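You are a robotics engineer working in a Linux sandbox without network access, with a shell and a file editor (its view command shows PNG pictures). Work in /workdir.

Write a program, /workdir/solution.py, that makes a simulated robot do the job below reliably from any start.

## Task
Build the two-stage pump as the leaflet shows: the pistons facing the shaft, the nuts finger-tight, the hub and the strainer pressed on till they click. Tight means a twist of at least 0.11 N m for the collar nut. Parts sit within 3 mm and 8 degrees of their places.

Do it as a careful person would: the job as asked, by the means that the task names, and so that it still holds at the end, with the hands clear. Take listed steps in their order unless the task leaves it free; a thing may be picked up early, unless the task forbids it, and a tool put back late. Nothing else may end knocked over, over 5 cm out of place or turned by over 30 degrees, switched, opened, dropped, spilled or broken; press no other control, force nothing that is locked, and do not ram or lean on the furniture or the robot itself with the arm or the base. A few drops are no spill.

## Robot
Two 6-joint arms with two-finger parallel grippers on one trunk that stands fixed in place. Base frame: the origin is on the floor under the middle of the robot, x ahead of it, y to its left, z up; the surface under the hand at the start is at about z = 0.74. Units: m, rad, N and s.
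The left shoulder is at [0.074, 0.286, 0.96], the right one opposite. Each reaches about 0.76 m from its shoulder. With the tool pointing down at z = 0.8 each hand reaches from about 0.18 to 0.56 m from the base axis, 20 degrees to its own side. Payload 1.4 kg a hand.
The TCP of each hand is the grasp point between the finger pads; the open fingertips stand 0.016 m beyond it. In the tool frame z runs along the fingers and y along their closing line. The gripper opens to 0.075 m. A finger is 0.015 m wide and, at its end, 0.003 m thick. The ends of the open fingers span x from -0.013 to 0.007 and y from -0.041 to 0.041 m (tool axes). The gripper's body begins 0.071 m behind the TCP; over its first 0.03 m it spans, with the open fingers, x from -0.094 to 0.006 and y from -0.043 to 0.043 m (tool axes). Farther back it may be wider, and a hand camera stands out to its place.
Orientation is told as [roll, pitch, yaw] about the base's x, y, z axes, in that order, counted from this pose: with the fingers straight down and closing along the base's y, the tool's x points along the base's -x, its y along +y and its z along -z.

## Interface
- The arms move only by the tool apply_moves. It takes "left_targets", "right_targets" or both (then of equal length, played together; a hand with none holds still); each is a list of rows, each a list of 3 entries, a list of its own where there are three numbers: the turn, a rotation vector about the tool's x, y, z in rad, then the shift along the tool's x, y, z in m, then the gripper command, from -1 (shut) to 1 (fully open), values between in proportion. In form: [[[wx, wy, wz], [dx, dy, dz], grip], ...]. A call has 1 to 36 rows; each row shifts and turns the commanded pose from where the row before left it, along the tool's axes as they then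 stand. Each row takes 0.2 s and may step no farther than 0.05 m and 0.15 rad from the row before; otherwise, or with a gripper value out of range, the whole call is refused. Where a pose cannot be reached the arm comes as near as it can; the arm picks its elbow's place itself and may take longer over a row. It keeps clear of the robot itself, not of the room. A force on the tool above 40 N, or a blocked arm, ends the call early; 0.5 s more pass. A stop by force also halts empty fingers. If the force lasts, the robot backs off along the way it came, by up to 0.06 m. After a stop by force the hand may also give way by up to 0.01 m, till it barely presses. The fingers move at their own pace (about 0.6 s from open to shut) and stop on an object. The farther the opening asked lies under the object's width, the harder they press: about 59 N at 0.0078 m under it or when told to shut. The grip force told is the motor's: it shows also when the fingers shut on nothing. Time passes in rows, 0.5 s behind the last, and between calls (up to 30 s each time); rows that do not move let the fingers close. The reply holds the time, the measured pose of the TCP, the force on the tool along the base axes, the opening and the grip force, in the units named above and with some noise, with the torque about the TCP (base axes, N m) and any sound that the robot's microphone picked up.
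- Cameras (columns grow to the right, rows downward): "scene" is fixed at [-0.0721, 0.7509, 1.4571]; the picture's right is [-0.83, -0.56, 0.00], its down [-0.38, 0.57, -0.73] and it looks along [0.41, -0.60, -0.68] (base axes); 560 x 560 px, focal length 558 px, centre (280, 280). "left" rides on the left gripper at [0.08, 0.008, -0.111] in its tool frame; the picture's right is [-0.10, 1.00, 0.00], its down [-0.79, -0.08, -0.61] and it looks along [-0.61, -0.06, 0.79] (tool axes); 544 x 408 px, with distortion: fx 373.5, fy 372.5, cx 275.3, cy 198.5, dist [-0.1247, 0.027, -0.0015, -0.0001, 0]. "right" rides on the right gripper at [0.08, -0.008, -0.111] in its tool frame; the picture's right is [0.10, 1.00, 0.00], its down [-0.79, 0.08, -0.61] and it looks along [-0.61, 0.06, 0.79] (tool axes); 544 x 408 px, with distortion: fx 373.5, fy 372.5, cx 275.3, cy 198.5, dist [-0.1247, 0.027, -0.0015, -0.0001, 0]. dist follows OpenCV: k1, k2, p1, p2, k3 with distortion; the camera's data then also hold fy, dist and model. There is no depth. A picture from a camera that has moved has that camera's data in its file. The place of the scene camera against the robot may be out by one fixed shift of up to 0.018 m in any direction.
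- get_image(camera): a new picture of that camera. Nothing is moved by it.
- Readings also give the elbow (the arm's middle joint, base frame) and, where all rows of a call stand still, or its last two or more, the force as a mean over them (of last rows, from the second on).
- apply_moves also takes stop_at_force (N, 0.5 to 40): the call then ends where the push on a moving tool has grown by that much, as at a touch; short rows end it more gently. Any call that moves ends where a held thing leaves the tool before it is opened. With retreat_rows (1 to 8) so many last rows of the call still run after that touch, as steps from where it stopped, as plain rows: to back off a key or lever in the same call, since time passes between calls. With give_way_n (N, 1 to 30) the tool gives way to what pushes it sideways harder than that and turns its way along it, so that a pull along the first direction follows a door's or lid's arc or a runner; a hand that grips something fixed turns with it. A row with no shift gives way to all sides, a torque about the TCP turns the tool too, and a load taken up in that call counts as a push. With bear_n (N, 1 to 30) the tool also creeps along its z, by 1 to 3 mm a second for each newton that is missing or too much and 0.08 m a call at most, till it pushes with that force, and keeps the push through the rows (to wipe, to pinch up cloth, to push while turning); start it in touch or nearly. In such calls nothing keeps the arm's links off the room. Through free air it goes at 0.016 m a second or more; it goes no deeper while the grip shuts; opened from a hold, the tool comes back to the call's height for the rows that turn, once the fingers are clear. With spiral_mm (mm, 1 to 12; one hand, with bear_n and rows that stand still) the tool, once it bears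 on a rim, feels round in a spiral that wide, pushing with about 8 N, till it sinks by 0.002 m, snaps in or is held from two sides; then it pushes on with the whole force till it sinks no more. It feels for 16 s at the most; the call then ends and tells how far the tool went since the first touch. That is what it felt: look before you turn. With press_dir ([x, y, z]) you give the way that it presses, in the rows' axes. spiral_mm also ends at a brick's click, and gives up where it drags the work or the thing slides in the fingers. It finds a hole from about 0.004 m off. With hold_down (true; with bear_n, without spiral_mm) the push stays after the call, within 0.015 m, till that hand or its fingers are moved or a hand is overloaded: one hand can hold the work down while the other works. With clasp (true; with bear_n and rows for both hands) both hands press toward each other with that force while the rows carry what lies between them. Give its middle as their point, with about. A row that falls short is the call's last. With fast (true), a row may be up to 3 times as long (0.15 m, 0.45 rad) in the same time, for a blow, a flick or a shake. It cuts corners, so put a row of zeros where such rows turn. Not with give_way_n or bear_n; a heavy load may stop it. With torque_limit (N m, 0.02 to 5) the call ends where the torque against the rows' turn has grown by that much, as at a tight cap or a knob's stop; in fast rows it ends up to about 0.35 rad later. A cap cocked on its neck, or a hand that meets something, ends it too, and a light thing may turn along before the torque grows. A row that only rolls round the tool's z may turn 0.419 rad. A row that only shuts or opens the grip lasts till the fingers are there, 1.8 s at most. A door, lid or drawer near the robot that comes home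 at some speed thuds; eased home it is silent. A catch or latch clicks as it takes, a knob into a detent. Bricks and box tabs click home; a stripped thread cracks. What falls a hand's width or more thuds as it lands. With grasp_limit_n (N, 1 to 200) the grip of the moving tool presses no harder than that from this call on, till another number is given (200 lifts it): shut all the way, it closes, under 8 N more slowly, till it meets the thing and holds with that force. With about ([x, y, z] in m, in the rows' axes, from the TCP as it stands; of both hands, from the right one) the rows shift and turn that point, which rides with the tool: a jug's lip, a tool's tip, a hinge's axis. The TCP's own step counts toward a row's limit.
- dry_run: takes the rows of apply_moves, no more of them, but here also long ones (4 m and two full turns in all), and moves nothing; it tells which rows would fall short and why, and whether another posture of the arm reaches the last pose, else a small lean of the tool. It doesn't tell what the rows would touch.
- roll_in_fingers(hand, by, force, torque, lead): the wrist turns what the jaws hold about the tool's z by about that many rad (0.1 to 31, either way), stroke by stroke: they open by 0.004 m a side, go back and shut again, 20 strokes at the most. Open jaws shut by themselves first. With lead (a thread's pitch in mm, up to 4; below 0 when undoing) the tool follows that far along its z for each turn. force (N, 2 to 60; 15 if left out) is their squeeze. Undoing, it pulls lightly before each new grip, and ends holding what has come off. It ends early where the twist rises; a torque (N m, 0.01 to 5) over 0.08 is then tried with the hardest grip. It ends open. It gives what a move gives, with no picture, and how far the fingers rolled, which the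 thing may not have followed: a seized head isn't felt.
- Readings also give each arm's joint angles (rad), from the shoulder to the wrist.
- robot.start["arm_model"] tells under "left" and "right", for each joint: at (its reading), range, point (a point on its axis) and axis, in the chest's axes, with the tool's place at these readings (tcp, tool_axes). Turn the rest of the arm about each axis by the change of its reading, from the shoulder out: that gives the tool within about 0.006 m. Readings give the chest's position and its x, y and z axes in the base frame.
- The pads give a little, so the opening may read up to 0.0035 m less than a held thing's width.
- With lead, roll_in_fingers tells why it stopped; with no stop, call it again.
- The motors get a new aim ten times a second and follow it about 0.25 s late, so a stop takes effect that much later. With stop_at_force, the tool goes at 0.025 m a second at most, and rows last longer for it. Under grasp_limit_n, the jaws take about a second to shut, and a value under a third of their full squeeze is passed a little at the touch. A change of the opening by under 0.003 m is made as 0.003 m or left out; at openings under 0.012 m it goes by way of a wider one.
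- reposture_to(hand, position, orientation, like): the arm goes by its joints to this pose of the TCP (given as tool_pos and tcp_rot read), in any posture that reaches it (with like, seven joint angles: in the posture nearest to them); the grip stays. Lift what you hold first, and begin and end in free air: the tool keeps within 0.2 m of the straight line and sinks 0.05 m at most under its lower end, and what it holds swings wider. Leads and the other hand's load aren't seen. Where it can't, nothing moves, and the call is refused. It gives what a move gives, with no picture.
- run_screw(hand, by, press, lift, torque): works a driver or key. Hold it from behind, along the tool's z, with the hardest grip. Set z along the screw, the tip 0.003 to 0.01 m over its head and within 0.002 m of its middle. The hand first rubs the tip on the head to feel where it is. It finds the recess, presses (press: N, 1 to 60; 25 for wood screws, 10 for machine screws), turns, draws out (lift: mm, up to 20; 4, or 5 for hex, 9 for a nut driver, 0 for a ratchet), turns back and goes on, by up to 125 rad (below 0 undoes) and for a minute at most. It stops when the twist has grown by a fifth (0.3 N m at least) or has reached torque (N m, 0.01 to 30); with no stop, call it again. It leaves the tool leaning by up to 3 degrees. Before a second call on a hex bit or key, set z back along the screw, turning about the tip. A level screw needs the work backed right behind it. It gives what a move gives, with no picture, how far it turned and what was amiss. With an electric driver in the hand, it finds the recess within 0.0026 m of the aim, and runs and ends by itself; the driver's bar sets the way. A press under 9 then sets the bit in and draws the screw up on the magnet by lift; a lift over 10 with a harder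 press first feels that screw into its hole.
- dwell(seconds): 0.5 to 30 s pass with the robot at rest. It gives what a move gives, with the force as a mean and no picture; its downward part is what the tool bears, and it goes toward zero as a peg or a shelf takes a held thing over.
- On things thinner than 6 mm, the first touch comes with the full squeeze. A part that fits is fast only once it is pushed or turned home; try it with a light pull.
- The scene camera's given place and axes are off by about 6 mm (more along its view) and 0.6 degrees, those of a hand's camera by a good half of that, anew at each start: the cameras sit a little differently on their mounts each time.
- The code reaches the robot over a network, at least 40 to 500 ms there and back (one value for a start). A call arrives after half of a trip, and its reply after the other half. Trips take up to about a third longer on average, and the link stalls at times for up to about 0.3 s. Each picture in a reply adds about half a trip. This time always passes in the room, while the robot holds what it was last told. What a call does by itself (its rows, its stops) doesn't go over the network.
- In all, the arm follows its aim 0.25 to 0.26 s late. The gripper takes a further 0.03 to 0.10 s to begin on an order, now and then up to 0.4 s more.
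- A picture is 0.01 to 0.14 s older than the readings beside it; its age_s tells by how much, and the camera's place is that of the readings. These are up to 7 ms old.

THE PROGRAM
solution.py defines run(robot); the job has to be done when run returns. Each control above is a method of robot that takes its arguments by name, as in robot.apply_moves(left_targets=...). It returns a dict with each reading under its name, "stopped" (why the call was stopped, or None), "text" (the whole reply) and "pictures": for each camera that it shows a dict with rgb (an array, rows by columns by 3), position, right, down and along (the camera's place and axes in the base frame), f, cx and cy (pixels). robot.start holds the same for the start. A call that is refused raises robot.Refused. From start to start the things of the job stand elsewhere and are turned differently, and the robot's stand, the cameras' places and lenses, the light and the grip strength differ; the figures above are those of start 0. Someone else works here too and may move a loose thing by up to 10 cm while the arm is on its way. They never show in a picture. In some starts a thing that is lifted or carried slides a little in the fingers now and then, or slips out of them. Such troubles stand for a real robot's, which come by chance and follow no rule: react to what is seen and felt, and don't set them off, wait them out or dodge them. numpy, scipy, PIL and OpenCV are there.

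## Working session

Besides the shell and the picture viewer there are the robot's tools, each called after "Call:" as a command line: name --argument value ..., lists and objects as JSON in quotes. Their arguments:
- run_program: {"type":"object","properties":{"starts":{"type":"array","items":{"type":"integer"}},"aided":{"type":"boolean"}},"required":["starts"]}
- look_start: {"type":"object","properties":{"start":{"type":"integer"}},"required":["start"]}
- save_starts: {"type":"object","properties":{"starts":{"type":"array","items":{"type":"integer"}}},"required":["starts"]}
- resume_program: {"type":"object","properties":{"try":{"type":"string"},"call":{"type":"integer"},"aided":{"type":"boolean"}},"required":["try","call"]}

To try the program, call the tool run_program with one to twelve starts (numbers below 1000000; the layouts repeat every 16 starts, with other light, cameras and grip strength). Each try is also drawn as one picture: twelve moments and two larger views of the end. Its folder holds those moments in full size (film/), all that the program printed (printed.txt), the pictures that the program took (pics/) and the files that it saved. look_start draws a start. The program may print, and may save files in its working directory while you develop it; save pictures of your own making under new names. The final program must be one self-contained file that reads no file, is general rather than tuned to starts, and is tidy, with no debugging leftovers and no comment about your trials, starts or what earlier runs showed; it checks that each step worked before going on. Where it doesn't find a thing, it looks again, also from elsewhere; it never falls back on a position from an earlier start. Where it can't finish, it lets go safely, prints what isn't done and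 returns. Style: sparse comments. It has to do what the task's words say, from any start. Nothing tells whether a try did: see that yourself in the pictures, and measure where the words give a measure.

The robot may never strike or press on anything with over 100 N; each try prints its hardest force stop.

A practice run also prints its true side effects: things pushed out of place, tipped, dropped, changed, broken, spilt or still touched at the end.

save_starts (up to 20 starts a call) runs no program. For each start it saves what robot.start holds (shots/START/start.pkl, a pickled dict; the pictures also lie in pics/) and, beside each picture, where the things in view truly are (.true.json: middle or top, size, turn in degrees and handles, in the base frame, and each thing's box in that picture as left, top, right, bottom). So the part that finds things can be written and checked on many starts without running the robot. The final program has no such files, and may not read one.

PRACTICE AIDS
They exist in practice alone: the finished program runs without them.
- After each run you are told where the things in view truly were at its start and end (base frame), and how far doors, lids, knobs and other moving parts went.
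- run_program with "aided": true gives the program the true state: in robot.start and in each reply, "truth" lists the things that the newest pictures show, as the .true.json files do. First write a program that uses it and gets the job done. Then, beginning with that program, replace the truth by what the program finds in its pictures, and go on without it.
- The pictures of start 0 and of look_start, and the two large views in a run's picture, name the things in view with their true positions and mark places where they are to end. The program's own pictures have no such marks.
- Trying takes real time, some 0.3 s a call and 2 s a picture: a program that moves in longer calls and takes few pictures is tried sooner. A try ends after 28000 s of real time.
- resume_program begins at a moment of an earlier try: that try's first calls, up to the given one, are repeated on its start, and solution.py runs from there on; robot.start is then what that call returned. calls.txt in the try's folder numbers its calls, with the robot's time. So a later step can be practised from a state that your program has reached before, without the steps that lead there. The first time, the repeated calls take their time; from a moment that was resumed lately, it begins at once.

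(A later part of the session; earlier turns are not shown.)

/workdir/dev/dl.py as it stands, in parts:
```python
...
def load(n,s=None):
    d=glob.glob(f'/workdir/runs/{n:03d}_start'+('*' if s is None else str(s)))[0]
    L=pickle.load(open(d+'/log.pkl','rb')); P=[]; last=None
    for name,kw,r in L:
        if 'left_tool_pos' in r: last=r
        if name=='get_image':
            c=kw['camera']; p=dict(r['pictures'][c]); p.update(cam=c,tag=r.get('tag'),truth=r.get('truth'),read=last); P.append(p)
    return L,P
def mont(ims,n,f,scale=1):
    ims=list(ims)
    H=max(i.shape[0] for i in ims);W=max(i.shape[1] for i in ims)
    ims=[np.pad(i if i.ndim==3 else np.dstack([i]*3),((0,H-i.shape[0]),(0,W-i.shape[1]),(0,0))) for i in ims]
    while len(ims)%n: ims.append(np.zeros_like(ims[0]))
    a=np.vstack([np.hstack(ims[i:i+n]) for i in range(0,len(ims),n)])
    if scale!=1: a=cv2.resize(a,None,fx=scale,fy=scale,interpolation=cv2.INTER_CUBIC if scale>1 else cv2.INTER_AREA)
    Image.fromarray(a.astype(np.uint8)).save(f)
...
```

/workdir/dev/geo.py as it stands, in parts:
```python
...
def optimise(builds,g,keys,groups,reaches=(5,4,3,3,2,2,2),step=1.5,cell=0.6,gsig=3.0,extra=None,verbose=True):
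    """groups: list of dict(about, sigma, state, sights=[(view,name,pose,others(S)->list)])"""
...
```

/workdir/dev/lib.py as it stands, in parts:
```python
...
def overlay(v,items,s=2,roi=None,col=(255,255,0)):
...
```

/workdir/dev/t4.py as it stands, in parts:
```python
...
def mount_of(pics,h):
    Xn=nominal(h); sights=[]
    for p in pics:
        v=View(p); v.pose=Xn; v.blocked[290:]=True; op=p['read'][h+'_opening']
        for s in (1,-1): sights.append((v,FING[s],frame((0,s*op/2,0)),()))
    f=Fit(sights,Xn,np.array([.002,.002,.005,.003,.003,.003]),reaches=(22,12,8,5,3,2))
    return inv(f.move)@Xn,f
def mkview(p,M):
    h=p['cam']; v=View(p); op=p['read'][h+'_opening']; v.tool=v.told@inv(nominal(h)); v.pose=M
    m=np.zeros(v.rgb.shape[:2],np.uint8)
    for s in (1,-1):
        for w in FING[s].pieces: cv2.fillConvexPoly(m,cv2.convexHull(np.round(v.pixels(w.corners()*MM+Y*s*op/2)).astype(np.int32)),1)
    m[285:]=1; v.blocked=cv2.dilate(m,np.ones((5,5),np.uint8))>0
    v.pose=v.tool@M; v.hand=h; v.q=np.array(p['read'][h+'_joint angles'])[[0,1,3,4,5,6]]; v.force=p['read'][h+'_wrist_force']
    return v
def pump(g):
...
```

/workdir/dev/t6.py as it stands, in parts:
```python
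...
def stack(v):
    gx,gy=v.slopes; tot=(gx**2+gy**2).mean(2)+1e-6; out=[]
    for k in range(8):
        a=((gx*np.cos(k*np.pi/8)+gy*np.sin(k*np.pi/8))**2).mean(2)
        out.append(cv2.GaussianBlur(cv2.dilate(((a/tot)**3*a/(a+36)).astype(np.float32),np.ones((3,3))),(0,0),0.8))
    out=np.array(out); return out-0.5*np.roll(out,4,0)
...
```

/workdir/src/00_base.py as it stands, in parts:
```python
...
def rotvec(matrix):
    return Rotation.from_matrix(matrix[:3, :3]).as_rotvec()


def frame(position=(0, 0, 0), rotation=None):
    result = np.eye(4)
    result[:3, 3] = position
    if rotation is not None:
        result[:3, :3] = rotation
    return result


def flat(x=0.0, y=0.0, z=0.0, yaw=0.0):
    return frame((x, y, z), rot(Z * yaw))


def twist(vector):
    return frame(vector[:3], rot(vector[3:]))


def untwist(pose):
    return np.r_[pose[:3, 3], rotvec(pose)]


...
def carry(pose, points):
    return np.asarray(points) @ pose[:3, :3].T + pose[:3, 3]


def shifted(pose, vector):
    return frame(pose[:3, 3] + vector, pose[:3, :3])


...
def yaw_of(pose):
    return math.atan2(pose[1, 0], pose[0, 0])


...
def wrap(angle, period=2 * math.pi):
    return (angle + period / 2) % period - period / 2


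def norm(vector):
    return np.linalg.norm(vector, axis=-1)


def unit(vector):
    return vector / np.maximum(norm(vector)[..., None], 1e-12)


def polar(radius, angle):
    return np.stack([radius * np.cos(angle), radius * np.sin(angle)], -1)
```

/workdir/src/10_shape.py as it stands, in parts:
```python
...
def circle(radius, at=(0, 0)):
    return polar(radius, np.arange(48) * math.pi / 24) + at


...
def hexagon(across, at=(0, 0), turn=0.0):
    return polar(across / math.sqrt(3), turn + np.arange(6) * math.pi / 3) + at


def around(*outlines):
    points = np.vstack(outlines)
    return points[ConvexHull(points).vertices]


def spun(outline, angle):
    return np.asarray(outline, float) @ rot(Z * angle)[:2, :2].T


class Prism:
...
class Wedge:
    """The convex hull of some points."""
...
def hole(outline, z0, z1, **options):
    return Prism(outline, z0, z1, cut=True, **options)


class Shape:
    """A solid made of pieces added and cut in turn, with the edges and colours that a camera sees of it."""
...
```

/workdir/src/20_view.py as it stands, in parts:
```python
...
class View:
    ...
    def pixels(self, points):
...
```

View /workdir/tmp/a.png

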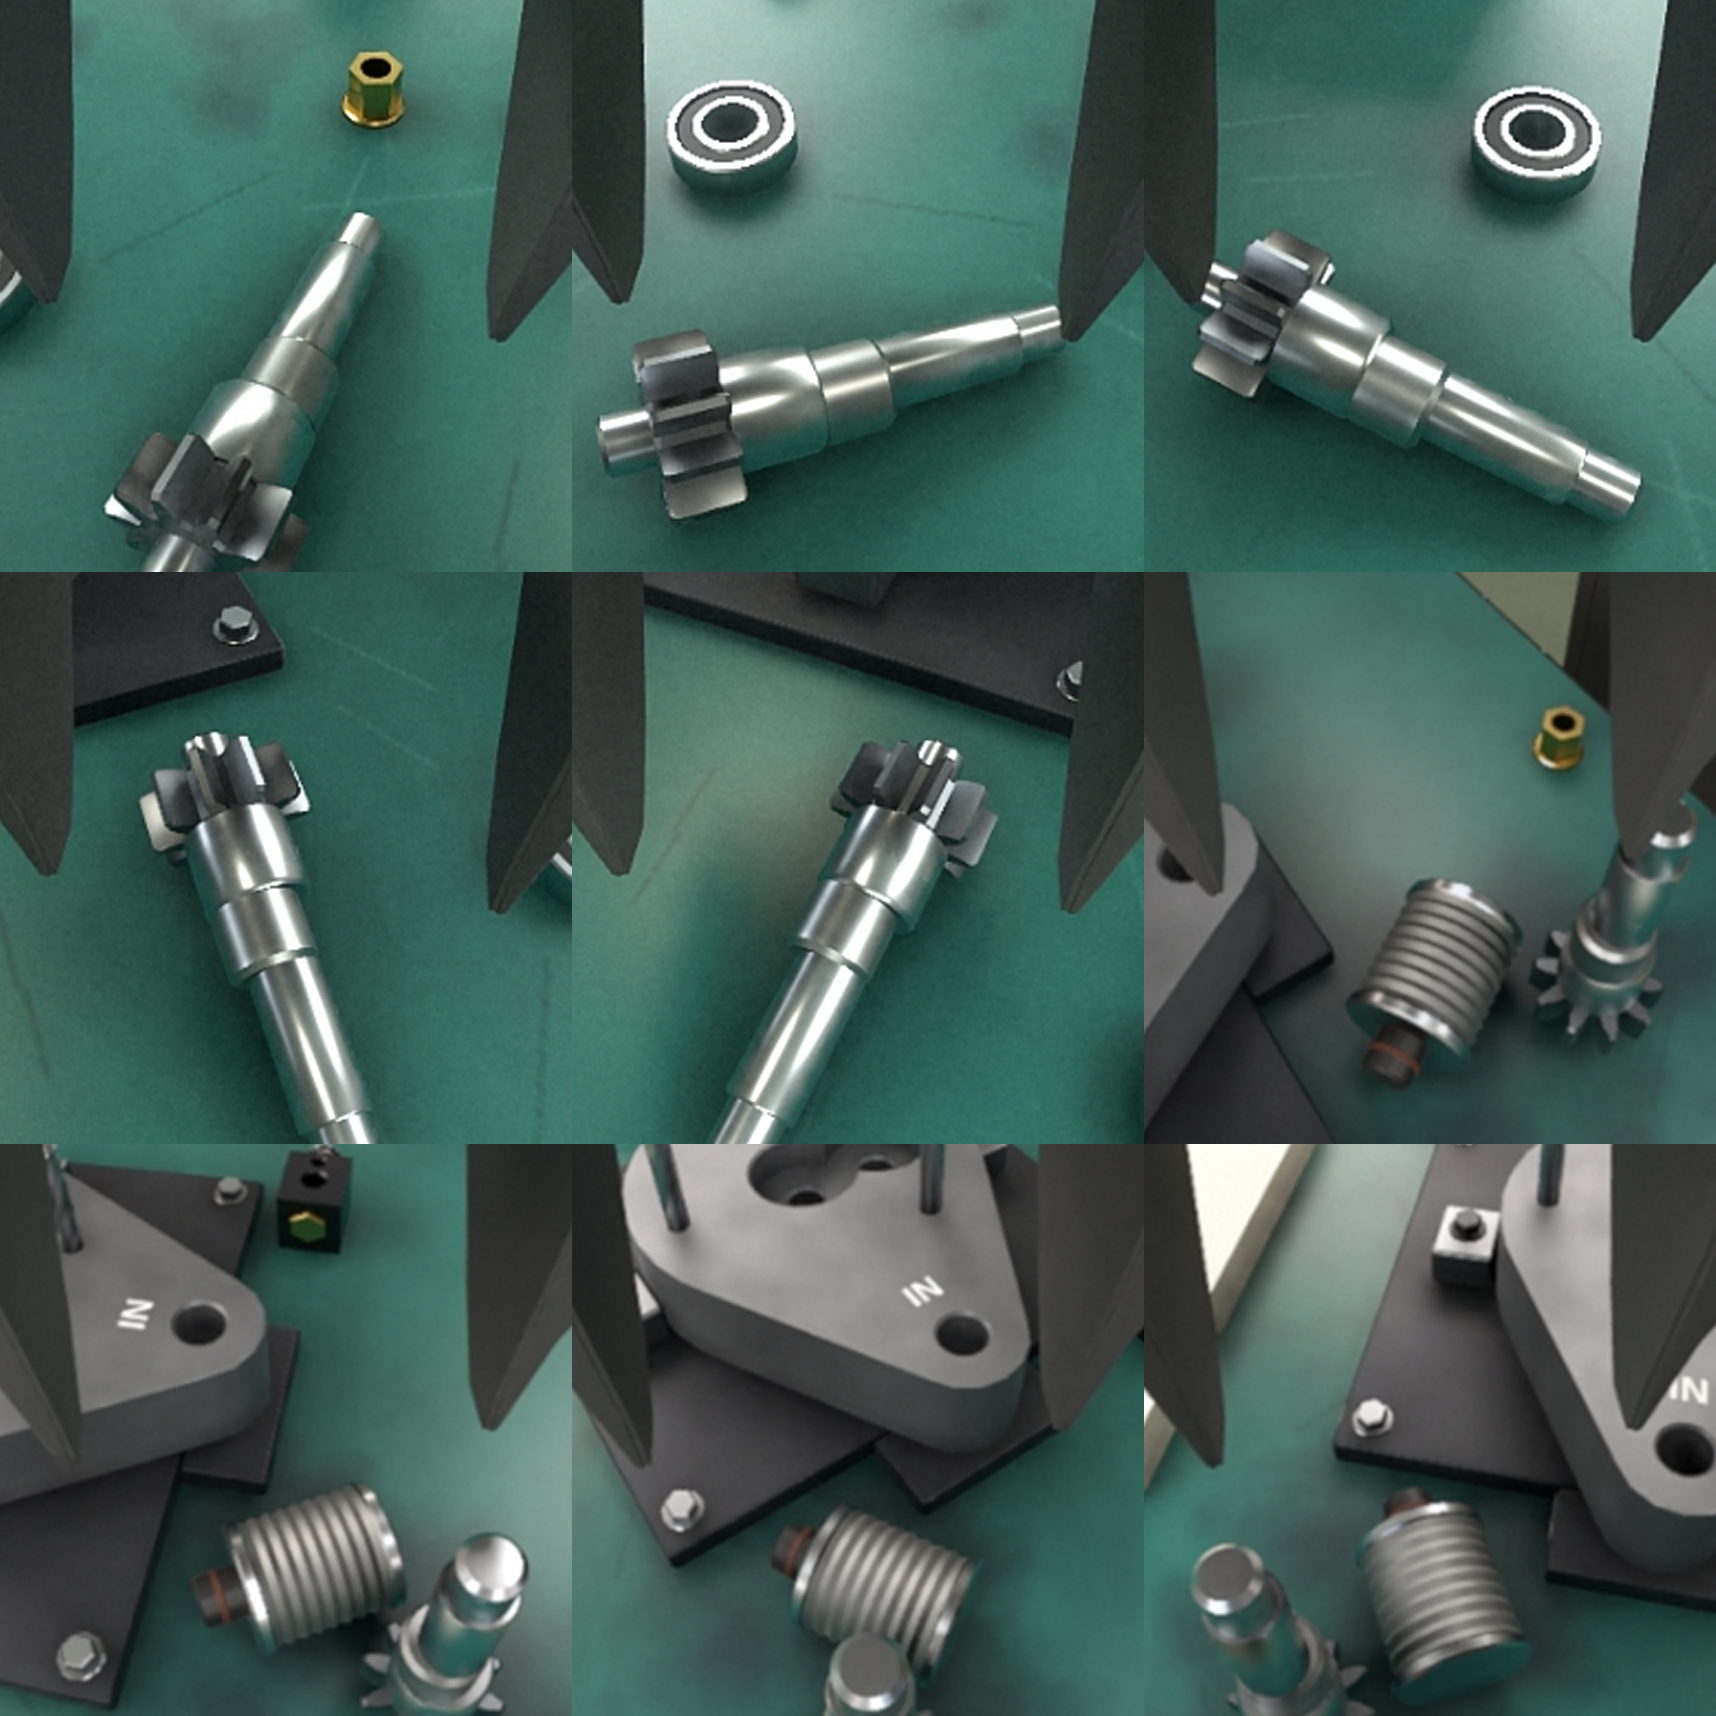

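```bash
cd /workdir; cat > src/30_chain.py <<'E'
# ---------------------------------------------------------------- kinematics

DOWN = np.diag([-1.0, 1.0, -1.0])
JOINTS = [0, 1, 3, 4, 5, 6]


def read_pose(reply, side):
    return frame(reply[side + "_tool_pos"], Rotation.from_euler("xyz", reply[side + "_tcp_rot"]).as_matrix() @ DOWN)


def gaps(goals, poses):
    """Shifts and turns, in the outer axes, that take each pose to its goal."""
    turns = goals[:, :3, :3] @ poses[:, :3, :3].transpose(0, 2, 1)
    return np.c_[goals[:, :3, 3] - poses[:, :3, 3], Rotation.from_matrix(turns).as_rotvec()]


class Chain:
    """An arm's joints, and how the true tool lies off its readings (joint offsets, sag, base and tool)."""
    PRIOR = np.r_[[0.05] * 6, [0.04] * 4, [0.015, 0.015, 0.008], [0.02] * 3, [0.003] * 3, [0.015] * 3]

    def __init__(self, start, side):
        model = start["arm_model"][side]
        chest = frame(start["chest position"], Rotation.from_matrix(np.array(start["chest axes"]).T).as_matrix())
        self.at, self.range = np.array(model["at"])[JOINTS], np.array(model["range"])[JOINTS]
        self.points = carry(chest, np.array(model["point"])[JOINTS])
        self.axes = unit(np.array(model["axis"])[JOINTS]) @ chest[:3, :3].T
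        self.home = chest @ frame(model["tcp"], Rotation.from_matrix(np.array(model["tool_axes"]).T).as_matrix())
        self.screws = np.zeros((6, 4, 4))
        for screw, axis, point in zip(self.screws, self.axes, self.points):
            screw[:3, :3], screw[:3, 3] = np.cross(axis, -np.eye(3)), np.cross(point, axis)
        self.shoulder = np.r_[self.points[0, :2], self.points[1, 2]]
        self.adopt(np.zeros(len(self.PRIOR)))

    def adopt(self, errors):
        self.errors = errors
        self.base = frame(self.shoulder) @ twist(errors[10:16]) @ frame(-self.shoulder)
        self.tool = twist(errors[16:])

    def nominal(self, joints):
        """Tool poses, Jacobians and the joints' places for rows of joint angles."""
        pose, axes, points = np.broadcast_to(np.eye(4), (len(joints), 4, 4)), [], []
        for k, screw in enumerate(self.screws):
            axes.append(pose[:, :3, :3] @ self.axes[k])
            points.append(pose[:, :3, :3] @ self.points[k] + pose[:, :3, 3])
            angle = (joints[:, k] - self.at[k])[:, None, None]
            pose = pose @ (np.eye(4) + np.sin(angle) * screw + (1 - np.cos(angle)) * (screw @ screw))
        pose, axes, points = pose @ self.home, np.stack(axes, 1), np.stack(points, 1)
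        jacobian = np.concatenate([np.cross(axes, pose[:, None, :3, 3] - points), axes], 2).transpose(0, 2, 1)
        return pose, jacobian, points

    def _bend(self, jacobian):
        return self.errors[:6] + np.pad(self.errors[6:10] * jacobian[:, 2, 1:5], ((0, 0), (1, 1)))

    def warp(self, joints):
        """The frames that turn tool readings at these joint angles into true poses."""
        pose, jacobian, _ = self.nominal(joints)
        return self.base @ self.nominal(joints + self._bend(jacobian))[0] @ np.linalg.inv(pose)

    def true(self, reading, joints):
        return self.warp(joints[None])[0] @ reading @ self.tool

    def reading(self, pose, joints):
        return inv(self.warp(joints[None])[0]) @ pose @ inv(self.tool)

    def solve(self, poses, near=None):
        """Joint angles for true tool poses, and how far (rad) each stays from the limits; below 0 if out of reach."""
        goals = inv(self.base) @ np.array(poses).reshape(-1, 4, 4) @ inv(self.tool)
        if near is None:
            away = goals[:, :2, 3] - 0.08 * goals[:, :2, 2] + 0.043 * -goals[:, :2, 0] - self.shoulder[:2]
            heading = np.arctan2(away[:, 1], away[:, 0])
            spin = wrap(np.arctan2(-goals[:, 0, 1], goals[:, 1, 1]) - heading)
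            joints = np.tile([0, 0.7, 1.3, 0.9, 1.57, 0], (len(goals), 1))
            joints[:, 0], joints[:, 5] = heading * self.axes[0, 2], spin * np.sign(self.axes[5, 2])
        else:
            joints = np.broadcast_to(near, (len(goals), 6)) + self.errors[:6]
        for _ in range(14):
            pose, jacobian, _ = self.nominal(joints)
            gap, across = gaps(goals, pose), jacobian.transpose(0, 2, 1)
            if np.abs(gap).max() < 1e-5:
                break
            step = np.linalg.solve(across @ jacobian + 2e-5 * np.eye(6), across @ gap[..., None])[..., 0]
            joints = joints + step / np.maximum(1, np.abs(step).max(1, keepdims=True) / 0.45)
        joints = joints - self._bend(jacobian)
        room = np.minimum(joints - self.range[:, 0], self.range[:, 1] - joints).min(1) - 0.1
        stretch = np.linalg.svd(jacobian[:, :3, 1:3] - np.cross(
            jacobian[:, 3:, 1:3], (pose[:, :3, 3] - self.nominal(joints + self._bend(jacobian))[2][:, 3])[..., None],
            axis=1), compute_uv=False)[:, 1]
        return joints, np.where(np.abs(gap).max(1) < 3e-4, np.minimum(room, (stretch - 0.035) * 8), -1.0)
E
cat > dev/t8.py <<'E'
from t4 import *
st=pickle.load(open('../shots/14/start.pkl','rb'))
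for h in ('left','right'):
    c=Chain(st,h); q=np.array(st[h+'_joint angles'])[JOINTS]
    print(untwist(inv(c.nominal(q[None])[0][0])@read_pose(st,h)))
    s=c.shoulder
    for tilt in (0,10,20,30,40):
        row=[]
        for z in (.755,.84,.92):
            o=[]
            for yaw in (0,1.57,-1.57):
                rs=np.arange(.2,.75,.005); R=rot(-Y*tilt*DEG)@rot(Z*yaw)@DOWN
                t=time.time(); j,room=c.solve([frame((s[0]+r,s[1],z),R) for r in rs]); t=time.time()-t
                ok=np.flatnonzero(room>0); o.append((rs[ok[0]].round(2),rs[ok[-1]].round(3),j[ok[-1],2].round(2)))
            row.append(' '.join('%.2f-%.3f(%.2f)'%a for a in o))
        print(tilt,' | '.join(row),round(t,3))
L,P=load(7)
for h in ('left','right'):
    c=Chain(L[0][2],h)
    e=[untwist(inv(c.nominal(np.array(p['read'][h+'_joint angles'])[JOINTS][None])[0][0])@read_pose(p['read'],h)) for p in P if p['cam']==h]
    print(np.abs(e).max(0))
E
cd dev; python t8.py
```

```text
[-0.0002  0.0001 -0.0001  0.0005  0.0006  0.0019]
0 0.20-0.485(0.55) 0.20-0.525(0.60) 0.20-0.525(0.59) | 0.20-0.470(0.59) 0.20-0.510(0.63) 0.20-0.510(0.63) | 0.20-0.425(0.86) 0.20-0.465(0.88) 0.20-0.465(0.88) 0.01
10 0.20-0.525(0.60) 0.20-0.565(0.64) 0.20-0.565(0.64) | 0.20-0.510(0.62) 0.20-0.555(0.58) 0.20-0.555(0.58) | 0.20-0.485(0.57) 0.20-0.530(0.56) 0.20-0.530(0.56) 0.011
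20 0.20-0.565(0.65) 0.20-0.610(0.55) 0.20-0.610(0.55) | 0.20-0.555(0.58) 0.20-0.595(0.64) 0.20-0.595(0.64) | 0.20-0.530(0.55) 0.20-0.575(0.56) 0.20-0.575(0.55) 0.012
30 0.21-0.610(0.59) 0.25-0.645(0.63) 0.25-0.645(0.62) | 0.20-0.600(0.55) 0.20-0.640(0.57) 0.20-0.640(0.57) | 0.20-0.575(0.56) 0.20-0.620(0.55) 0.20-0.620(0.54) 0.014
40 0.26-0.650(0.57) 0.28-0.680(0.60) 0.28-0.680(0.60) | 0.20-0.640(0.61) 0.26-0.675(0.63) 0.26-0.675(0.63) | 0.20-0.620(0.57) 0.20-0.660(0.59) 0.20-0.660(0.59) 0.014
[ 0.0002 -0.0003  0.     -0.0006  0.     -0.0002]
0 0.20-0.485(0.55) 0.20-0.525(0.60) 0.20-0.525(0.60) | 0.20-0.470(0.59) 0.20-0.510(0.63) 0.20-0.510(0.63) | 0.20-0.425(0.86) 0.20-0.465(0.88) 0.20-0.465(0.88) 0.013
10 0.20-0.525(0.60) 0.20-0.565(0.64) 0.20-0.565(0.64) | 0.20-0.510(0.62) 0.20-0.555(0.58) 0.20-0.555(0.58) | 0.20-0.485(0.57) 0.20-0.530(0.56) 0.20-0.530(0.56) 0.011
20 0.20-0.570(0.54) 0.20-0.610(0.55) 0.20-0.610(0.55) | 0.20-0.555(0.58) 0.20-0.595(0.64) 0.20-0.595(0.64) | 0.20-0.530(0.55) 0.20-0.575(0.56) 0.20-0.575(0.56) 0.01
30 0.21-0.610(0.59) 0.25-0.645(0.63) 0.25-0.645(0.63) | 0.20-0.600(0.56) 0.20-0.640(0.57) 0.20-0.640(0.57) | 0.20-0.575(0.56) 0.20-0.620(0.55) 0.20-0.620(0.55) 0.013
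40 0.26-0.650(0.57) 0.28-0.680(0.60) 0.28-0.680(0.60) | 0.20-0.640(0.61) 0.26-0.675(0.63) 0.26-0.675(0.63) | 0.20-0.620(0.57) 0.20-0.660(0.59) 0.20-0.660(0.59) 0.012
[0.0008 0.0006 0.0011 0.002  0.0023 0.0024]
[0.0009 0.0005 0.0006 0.0025 0.0023 0.0018]
```

```bash
cd /workdir; python - <<'E'
s=open('src/30_chain.py').read()
a=s.index("        stretch = np.linalg.svd")
s=s[:a]+'''        return joints, np.where(np.abs(gap).max(1) < 3e-4, room, -1.0)

    def learn(self, joints, reading, pose, info):
        """Adds a true tool pose seen in a picture and fits the errors anew."""
        cover = np.linalg.inv(info + np.diag([50.0] * 3 + [10.0] * 3) ** 2) + np.diag([4e-4] * 3 + [2e-3] * 3) ** 2
        self.sightings.append((joints, reading, pose, np.linalg.cholesky(np.linalg.inv(cover)).T))
        joints, readings, poses, scales = (np.array(column) for column in zip(*self.sightings))

        def misses(errors):
            self.adopt(errors)
            return np.einsum("ijk,ik->ij", scales, gaps(poses, self.warp(joints) @ readings @ self.tool))

        errors = self.errors
        for _ in range(3):
            miss = misses(errors)
            weight = np.repeat(1 / (1 + (miss ** 2).sum(1) / 25), 6)
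            slope = np.array([(miss - misses(errors + 1e-5 * axis)).ravel() * 1e5 for axis in np.eye(len(errors))])
            normal = (slope * weight) @ slope.T + np.diag(self.PRIOR ** -2)
            errors = errors + np.linalg.solve(normal, (slope * weight) @ miss.ravel() - errors / self.PRIOR ** 2)
        self.adopt(errors)
'''
s=s.replace("        self.adopt(np.zeros(len(self.PRIOR)))","        self.range[2, 0] = 0.45\n        self.sightings = []\n        self.adopt(np.zeros(len(self.PRIOR)))")
open('src/30_chain.py','w').write(s)
E
cat > dev/parts.py <<'E'
from t4 import *
def pin(r,z0,z1,c,at=(0,0),**k):
    return [Prism(circle(r,at),z0,z1-c,**k),Prism(circle(r-c,at),z1-c-.1,z1,rims=(0,1),sides=0)]
def gear(g):
    half=[(g['rr'],g['wr']),(15,g['wp']),(g['rt'],g['wt'])]
    tooth=[(r,-w) for r,w in half]+half[::-1]
    return np.vstack([spun(tooth,g['ph']*DEG+k*math.pi/5) for k in range(10)])
def idler(g): return [Prism(circle(6),0,11,rims=(.5,0)),Prism(gear(g),g['g0'],g['g1'],rims=(.5,1),sides=.4)]+pin(g['jr'],20,g['top'],g['c'])
GI=dict(rr=11.1,wr=2.1,wp=1.8,rt=17.8,wt=.6,ph=0,g0=10,g1=23.6,jr=6,top=41.5,c=1.3)
def shaft(g):
    return [Prism(circle(g['jr']),0,11),Prism(gear(g),g['g0'],g['g1'],rims=(.7,1),sides=.4),Prism(circle(g['r1']),20,g['z1']),Prism(circle(g['r2'],(g['ex'],g['ey'])),35,g['z2']),
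      Prism(circle(g['r3']),50,g['z3'])]+pin(g['r4'],80,g['top'],g['c'])
GS=dict(GI,r1=11,z1=42,r2=10,ex=0,ey=0,z2=56,r3=7.5,z3=88,r4=6,top=100)
def plate(g):
    p=[Prism(circle(g['R']),0,g['t'],rims=(.5,1)),Prism(circle(g['br']),g['t']-.1,g['top'],rims=(.5,1),colour='b'),hole(circle(g['bi']),-1,30,rims=(0,1)),hole(circle(g['ir'],(0,-30)),-1,30,rims=(0,1))]
    for a in (90,210,330): p+=[hole(circle(g['hr'],polar(47,a*DEG)),-1,30),Prism(circle(g['pr'],polar(g['pR'],a*DEG)),5,g['pz'])]
    return p
GP=dict(R=58,t=8,br=19,top=18,bi=11.5,ir=6.5,hr=4.3,pr=1.5,pR=38,pz=13)
def carrier(g):
    ends=[polar(47,a*DEG) for a in (90,210,330)]
    return [Prism(around(*[circle(g['cr'],e) for e in ends]),0,g['t'],rims=(.7,1)),Prism(circle(g['br']),g['t']-.1,g['top'],rims=(.3,1)),hole(circle(g['sr']),g['sz'],30,rims=(.4,1)),hole(circle(g['bi']),-1,30)]+[hole(circle(g['hr'],e),-1,30) for e in ends]
GC=dict(cr=12.5,t=8,br=21.5,top=19,sr=18,sz=8,bi=10.5,hr=4.3)
def bearing(g): return [Prism(circle(g['R']),0,g['top'],rims=(.6,1)),Prism(circle(g['so']),g['top']-1,g['top'],colour='s',rims=(0,1),sides=0),Prism(circle(g['si']),g['top']-1,g['top'],rims=(0,1),sides=0),hole(circle(g['bi']),-1,30,rims=(.4,1))]
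GB=dict(R=17.5,top=11,so=15.2,si=10.5,bi=7.7); GE=dict(R=20,top=14,so=17,si=12.8,bi=10)
def spacer(g): return [Prism(circle(g['R']),0,g['top'],rims=(.6,1)),hole(circle(g['bi']),-1,30,rims=(.4,1))]
GSP=dict(R=12,top=10,bi=7.8)
def nut(g): return [Prism(circle(g['R']),0,g['t']),Prism(hexagon(g['af'],turn=g['ph']*DEG),1,g['top'],rims=(.3,1),sides=.6),hole(circle(g['bi']),-1,30)]
GN=dict(R=9,t=2,af=13,ph=0,top=16,bi=4)
def piston(g):
    side=frame((0,0,g['pz']),rot(Y*math.pi/2)); side2=frame((0,0,g['hz']),rot(Y*math.pi/2))
    return [Prism(box(g['x0'],g['x1'],-g['w'],g['w']),0,g['top']),Prism(circle(g['pr']),g['px'],g['x0']+.5,pose=side,rims=(1,.3)),Prism(hexagon(g['af'],turn=g['ph']*DEG),g['x1']-.5,g['hx'],pose=side2,rims=(.6,1)),
      hole(circle(g['hr']),-1,30),hole(circle(g['dr'],(g['dx'],0)),-1,30)]
GPI=dict(x0=-14,x1=12,w=12,top=26,pz=17,hz=13,pr=5.5,px=-24,af=12,ph=0,hx=14.5,hr=4.4,dr=2.4,dx=-9)
def ridge(r0,r1,w0,w1,z0,z1,z2,f0,f1,a,z00=None):
    pts=[(r,s*w,z) for r,w in((r0,w0),(r1,w1)) for s in(1,-1) for z in(z0,z1)]+[(r,s*w,z2) for r,w in((r0,f0),(r1,f1)) for s in(1,-1)]
    if z00 is not None: pts+=[(r,s*w,z00) for r,w in((r0,f0),(r1,f1)) for s in(1,-1)]
    return Wedge(np.array(pts)@rot(Z*a).T)
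def hub(g): return [Prism(circle(g['R']),0,g['t'],rims=(.6,1)),hole(circle(g['bi']),-1,30)]+[ridge(g['r0'],g['r1'],g['w0'],g['w1'],g['t']-.5,g['z1'],g['top'],g['f0'],g['f1'],g['ph']*DEG+k*120*DEG) for k in range(3)]
GH=dict(R=20,t=14,bi=6.3,r0=10,r1=19,w0=3,w1=6,z1=22,top=25,f0=.6,f1=1.2,ph=0)
def spider(g): return [Prism(circle(g['R']),0,g['top'],rims=(.5,1))]+[ridge(g['R']-1,g['r1'],g['w0'],g['w1'],g['z0'],g['z1'],g['z2'],g['f0'],g['f1'],g['ph']*DEG+k*60*DEG,0) for k in range(6)]
GSD=dict(R=9.5,top=11,r1=20,w0=1.8,w1=3.8,z0=2.5,z1=9,z2=11,f0=.6,f1=1.2,ph=30)
def strainer(g): return [Prism(circle(g['sr']),0,15),Prism(circle(g['R']),g['z0'],g['z1']),Prism(circle(g['br']),16,50),Prism(circle(g['R']),g['z2'],g['top'])]
GST=dict(sr=7,R=18,z0=13,z1=16,br=17,z2=49,top=52)
GPU=dict(px=85,py=100,pt=10,tx=112,ty=29.5,R=62,r=19.2,nx=87.6,ix=88,top=45.8,pr=18.3,floor=31.7,iy=30,hr=6.4,ir=7.2,sr=3.5,sR=47,st=95.2,wr=6.5,wz=12.6,bx=74.1,by=89.1,cx=12.3,cy=84,cz=26.5)
E
cat > dev/t9.py <<'E'
from parts import *
L,P7=load(7); _,P5=load(5); M={}; C={}
S=Shape(pump(GPU),step=2.5,cell=1.0); W=flat(0.3975,0.0988,0.74,0.6*DEG)
for h in ('left','right'):
    M[h],f=mount_of([p for p in P7 if p['cam']==h][::4],h); c=C[h]=Chain(L[0][2],h)
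    for p in P7:
        if p['tag']!='pump' or p['cam']!=h: continue
        v=mkview(p,M[h]); tool=c.true(v.tool,v.q); v.pose=tool@M[h]; best=None; n=len(c.sightings); A=frame(tool[:3,3])
        for k in range(40 if n==0 else 6 if n<5 else 2):
            st=(k>0)*np.random.normal(0,1,6)*np.r_[[.008 if n==0 else .002]*3,[.04 if n==0 else .02]*3]
            f=Fit([(v,S,W,())],A,np.r_[[0.02]*3,[0.06]*3],reaches=(12,8,5,3,2),start=st)
            if best is None or f.quality>best.quality: best=f
        print(h[0],round(best.quality,2),np.round(best.state*1e3,1),np.round(best.spread*1e3,1))
        if best.quality>.45: c.learn(v.q,v.tool,inv(best.move)@tool,best.info)
    print(np.round(c.errors*1e3))
pickle.dump((M,{h:C[h].errors for h in C}),open('../tmp/cal14.pkl','wb'))
E
cd dev; time python t9.py
```

```text
l 0.66 [  1.5  -2.4  -0.2 -41.9  -4.   -7.4] [0.8 0.7 0.5 3.3 3.8 2.3]
l 0.63 [-2.7 -1.4  1.  -2.2 -6.5  1. ] [0.3 0.3 0.3 2.2 2.6 1.8]
l 0.67 [ 0.7 -0.2 -0.  -1.2  0.1  3. ] [0.7 0.7 0.6 3.4 3.3 2.3]
l 0.62 [-2.7  1.1  0.1  4.1  3.4  3.2] [0.3 0.3 0.3 2.7 2.5 2.2]
l 0.62 [-0.3  1.7 -0.9 -1.8  2.  -5.7] [0.8 0.7 0.9 3.8 3.  2.9]
l 0.64 [ 1.3  0.8 -0.5 -2.4 -0.4  1.9] [0.3 0.3 0.3 2.8 2.4 2.2]
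l 0.66 [-1.1 -1.3 -0.5  5.8 -1.2 -0.4] [0.7 0.6 0.6 3.1 3.4 2.4]
l 0.67 [ 1.3  0.7 -0.8  0.8 -1.3  1.8] [0.3 0.3 0.3 2.7 2.3 2.2]
l 0.64 [ 0.2 -0.4  0.2 -0.1 -1.6  5.2] [0.8 0.7 0.6 3.1 3.9 2.3]
l 0.67 [ 1.2 -0.3  0.2  2.5  5.7  3.2] [0.3 0.3 0.3 2.5 2.4 1.8]
l 0.69 [-2.4 -1.   0.2 -2.1 -1.3 -2.6] [0.8 0.6 0.7 2.9 3.9 2.7]
l 0.63 [ 0.  -0.5 -0.6  0.1 -2.8  1.2] [0.4 0.3 0.3 2.  3.1 2.3]
l 0.63 [ 1.2 -0.3  1.  -2.1  3.4  3.3] [0.8 0.7 0.5 3.2 3.9 2.4]
l 0.62 [ 0.3 -2.3  0.5  7.5  7.6 -1.6] [0.4 0.3 0.3 2.6 3.2 2.1]
l 0.65 [-0.2  0.1 -0.   0.8  2.1 -1. ] [0.7 0.6 0.6 3.  3.4 2.3]
l 0.65 [ 0.6 -0.6 -0.1 -0.1  2.1  1.9] [0.3 0.3 0.3 2.3 2.4 1.8]
l 0.69 [ 0.3 -1.7  0.5 -0.6  5.1 -0.1] [0.6 0.6 0.5 3.3 3.1 2.3]
l 0.62 [ 1.1  0.2 -1.1  8.7 -0.7  4.2] [0.3 0.3 0.3 2.7 2.2 2.3]
[ -5.  -6.  15.  27.  19.  -2. -25.  15. -51. -41.   5.  -7.  -4.   6. -19.   1.  -0.  -0.  -2.   0.   1.  -0.]
r 0.64 [  7.7  -7.   -6.  -55.3  65.9 -48.5] [0.9 0.8 0.5 3.8 4.  2.1]
r 0.66 [  0.1   1.1   0.8  -1.  -10.    2.1] [0.4 0.3 0.3 2.4 2.7 1.8]
r 0.66 [-0.1 -1.6 -0.4  2.9 -6.7  4.6] [0.8 0.7 0.6 3.  4.1 2.4]
r 0.61 [ 0.9 -0.6  0.5  1.6 -6.7 -1.8] [0.4 0.3 0.4 2.3 3.6 2.5]
r 0.59 [ 0.8 -0.7  0.3 -4.3  4.4 -2.6] [0.4 0.3 0.3 2.4 3.1 2.2]
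r 0.68 [ -0.5   0.6   0.1  -4.3  -1.3 -10.6] [0.8 0.8 0.9 2.8 4.  2.8]
r 0.61 [-2.3 -0.6 -0.1 -5.6  5.5 -1.7] [0.3 0.3 0.3 2.4 2.6 2. ]
r 0.64 [ 1.1 -1.4 -0.8 -0.3  7.4  1.8] [0.8 0.6 0.8 3.1 3.1 3. ]
r 0.6 [-1.6  0.9 -0.3  2.1  3.1  2. ] [0.4 0.4 0.4 2.5 2.4 2.4]
r 0.64 [-1.5 -0.9  1.  -3.3  3.1  4.5] [0.7 0.7 0.7 3.5 3.2 3.1]
r 0.62 [-1.4  0.6  0.  -3.2 -0.3 -0.2] [0.3 0.3 0.3 2.6 2.5 2.3]
r 0.66 [ 2.  -1.2 -0.6  0.6  7.3 -0.6] [1.  0.8 1.  4.  3.3 3.4]
r 0.63 [ 0.  -0.6 -0.2  0.2  4.1  0.5] [0.3 0.3 0.3 2.8 2.3 2.2]
r 0.64 [0.3 0.1 0.6 2.4 4.2 2.6] [0.3 0.3 0.3 2.4 2.5 1.8]
r 0.69 [ 1.7 -1.4  1.2 -5.5 -1.4 -1.2] [0.8 0.7 0.5 3.3 3.9 2.3]
r 0.66 [ 0.5 -1.1 -0.3 -0.9 -0.1 -0.9] [0.4 0.3 0.3 2.4 3.2 2.1]
[  2.   3.   8. -74. -30. -37. -18.   9. -18. -66. -16.  -5.   5.  -5. -20.   0.  -1.  -0.   2.  -5.   4.  -5.]
real	0m15.177s
user	0m14.837s
sys	0m0.415s
```

```bash
cd /workdir/dev; cat > t10.py <<'E'
from parts import *
L,P7=load(7); _,P5=load(5); M,E=pickle.load(open('../tmp/cal14.pkl','rb')); C={h:Chain(L[0][2],h) for h in M}
for h in C: C[h].adopt(E[h])
def wview(p):
    h=p['cam']; v=mkview(p,M[h]); v.pose=C[h].true(v.tool,v.q)@M[h]; return v
def groups_of(name,build,g,pics,period):
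    S=Shape(build(g),step=1.2); out=[]
    for p in pics:
        v=wview(p); ts=[t for t in p['truth'] if t['name']==name]
        if not ts: continue
        t=min(ts,key=lambda t:norm(np.array(t['centre'])-v.tool[:3,3]))
        if norm(np.array(t['centre'])[:2]-v.tool[:2,3])>.03: continue
        best=None
        for yaw in (np.arange(0,period,10) if period else [0]):
            W=flat(*t['centre'][:2],t['foot_top_z'][0],(t['yaw']+yaw)*DEG)
            c=carry(W,S.middle); W=shifted(W,np.r_[t['centre'][:2]-c[:2],0]) if name in('piston element','bearing carrier') else W
            for k in range(1 if period>100 else 4):
                f=Fit([(v,S,W,())],W,np.r_[.004,.004,.002,.003,.003,.1 if period else 1e-6],reaches=(10,6,4,2),start=(k>0)*np.random.normal(0,.002,6)*[1,1,0,0,0,0])
                if best is None or f.quality>best[0].quality: best=(f,W,yaw)
        f,W,yaw=best; W2=f.move@W; c=carry(W2,S.middle)
        print(name,'q %.2f'%f.quality,'dyaw %.1f'%(wrap(yaw_of(W2)-t['yaw']*DEG)/DEG),'d',np.round((np.r_[c[:2]-t['centre'][:2],W2[2,3]-.74])*1e3,1),np.round(rotvec(inv(W)@W2)/DEG,1)[:2])
        out.append(dict(about=W2,sigma=np.r_[.004,.004,.003,.004,.004,.05 if period else 1e-6],state=np.zeros(6),sights=[(v,'p',W2,())],v=v))
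    return out
JOBS={'idler':('idler gear',idler,GI,P7,36,['rt','ph','top']),'plate':('port plate',plate,GP,P7,360,['R']),'carrier':('bearing carrier',carrier,GC,P7,120,['top']),
'sb':('shaft bearing',bearing,GB,P7,0,['R']),'hub':('coupling hub',hub,GH,P7,120,['R','ph','top']),'eb':('eccentric bearing',bearing,GE,P5,0,['R']),'piston':('piston element',piston,GPI,P5,360,['w']),
'spacer':('bronze spacer',spacer,GSP,P5,0,['R']),'spider':('drive spider',spider,GSD,P5,60,['r1','ph']),'nut':('collar nut',nut,GN,P5,60,['top','ph']),'shaft':('drive shaft',shaft,GS,P7,36,['rt','ph','top'])}
if __name__=='__main__':
    ims=[]
    for k in sys.argv[1:]:
        name,build,g,P,period,fixed=JOBS[k]
        G=groups_of(name,build,g,[p for p in P if p['tag']==name],period)
        g,S,q=optimise({'p':build},g,[k for k in g if k not in fixed],G,step=1.0,cell=.5,reaches=(4,3,3,2,2,2),gsig=1.5)
        for gr in G[:4]:
            W=gr['about']@twist(gr['state']); c=gr['v'].pixels(carry(W,S['p'].middle)); r=S['p'].radius*2000*(1 if S['p'].radius<.05 else .8)
            ims.append(cv2.resize(overlay(gr['v'],[(S['p'],W)],6 if r<70 else 3,(c,r)),(420,420),interpolation=cv2.INTER_AREA))
    mont(ims,4,'../tmp/a.png')
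E
time python t10.py idler plate carrier sb hub
```

```text
idler gear q 0.32 dyaw 35.4 d [-5.7  4.7 -0.9] [ 0. -0.]
idler gear q 0.49 dyaw 0.4 d [-0.7  0.9  2.4] [-0. -0.]
idler gear q 0.51 dyaw 0.6 d [0.9 1.2 1.6] [ 0. -0.]
q mean 0.537 min 0.525 rr=10.36(0.20) wr=2.32(0.14) wp=1.70(0.13) wt=0.81(0.15) g0=9.68(0.51) g1=23.26(0.25) jr=6.10(0.10) c=1.51(0.15)
port plate q 0.72 dyaw 90.5 d [-6.2 -1.8  1.8] [0.1 0.1]
port plate q 0.67 dyaw 90.8 d [-5.8 -1.5  2.8] [-0.   0.1]
port plate q 0.67 dyaw 91.2 d [-5.6 -1.2  2.5] [-0.1  0. ]
q mean 0.742 min 0.704 t=8.40(0.67) br=18.93(0.07) top=17.16(0.68) bi=11.41(0.27) ir=6.38(0.31) hr=4.36(0.19) pr=1.44(0.13) pR=37.61(0.18) pz=12.95(0.75)
bearing carrier q 0.63 dyaw 90.3 d [-4.5 -1.5  2.6] [-0. -0.]
bearing carrier q 0.62 dyaw 90.5 d [-4.5  1.1  3.5] [-0.1 -0. ]
bearing carrier q 0.60 dyaw 90.6 d [-4.5  0.   4.1] [ 0.1 -0. ]
q mean 0.653 min 0.623 cr=12.57(0.16) t=8.24(0.20) br=22.09(0.11) sr=17.72(0.22) sz=8.79(0.54) bi=10.03(0.29) hr=4.33(0.21)
shaft bearing q 0.69 dyaw 0.0 d [-1.3  0.4 -0.3] [0. 0.]
shaft bearing q 0.67 dyaw 0.0 d [ 0.3 -0.1  0.2] [0. 0.]
shaft bearing q 0.67 dyaw -0.0 d [-0.1  1.3  1.2] [-0.  0.]
q mean 0.726 min 0.718 top=10.46(0.47) so=14.82(0.09) si=10.49(0.10) bi=7.41(0.31)
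coupling hub q 0.34 dyaw 106.2 d [-3.7  1.9  0.6] [-0. -0.]
coupling hub q 0.35 dyaw 2.2 d [-2.2  1.4  1.8] [0. 0.]
coupling hub q 0.31 dyaw 0.7 d [-2.5  1.6  2.1] [ 0. -0.]
no deriv t
no deriv r0
no deriv r1
no deriv w0
no deriv w1
no deriv w0
no deriv w1
no deriv t
no deriv r0
no deriv w0
no deriv w1
no deriv f0
no deriv f1
no deriv r0
no deriv w0
no deriv w1
no deriv r0
no deriv r1
no deriv w0
no deriv w1
no deriv f0
no deriv f1
no deriv w0
no deriv w1
q mean 0.439 min 0.369 t=11.94(0.28) bi=5.91(0.38) r0=10.63(0.19) r1=19.46(0.14) w0=3.00(1.50) w1=6.00(1.50) z1=21.70(0.33) f0=0.82(0.28) f1=0.91(0.31)
real	0m16.421s
user	0m19.367s
sys	0m0.546s
```

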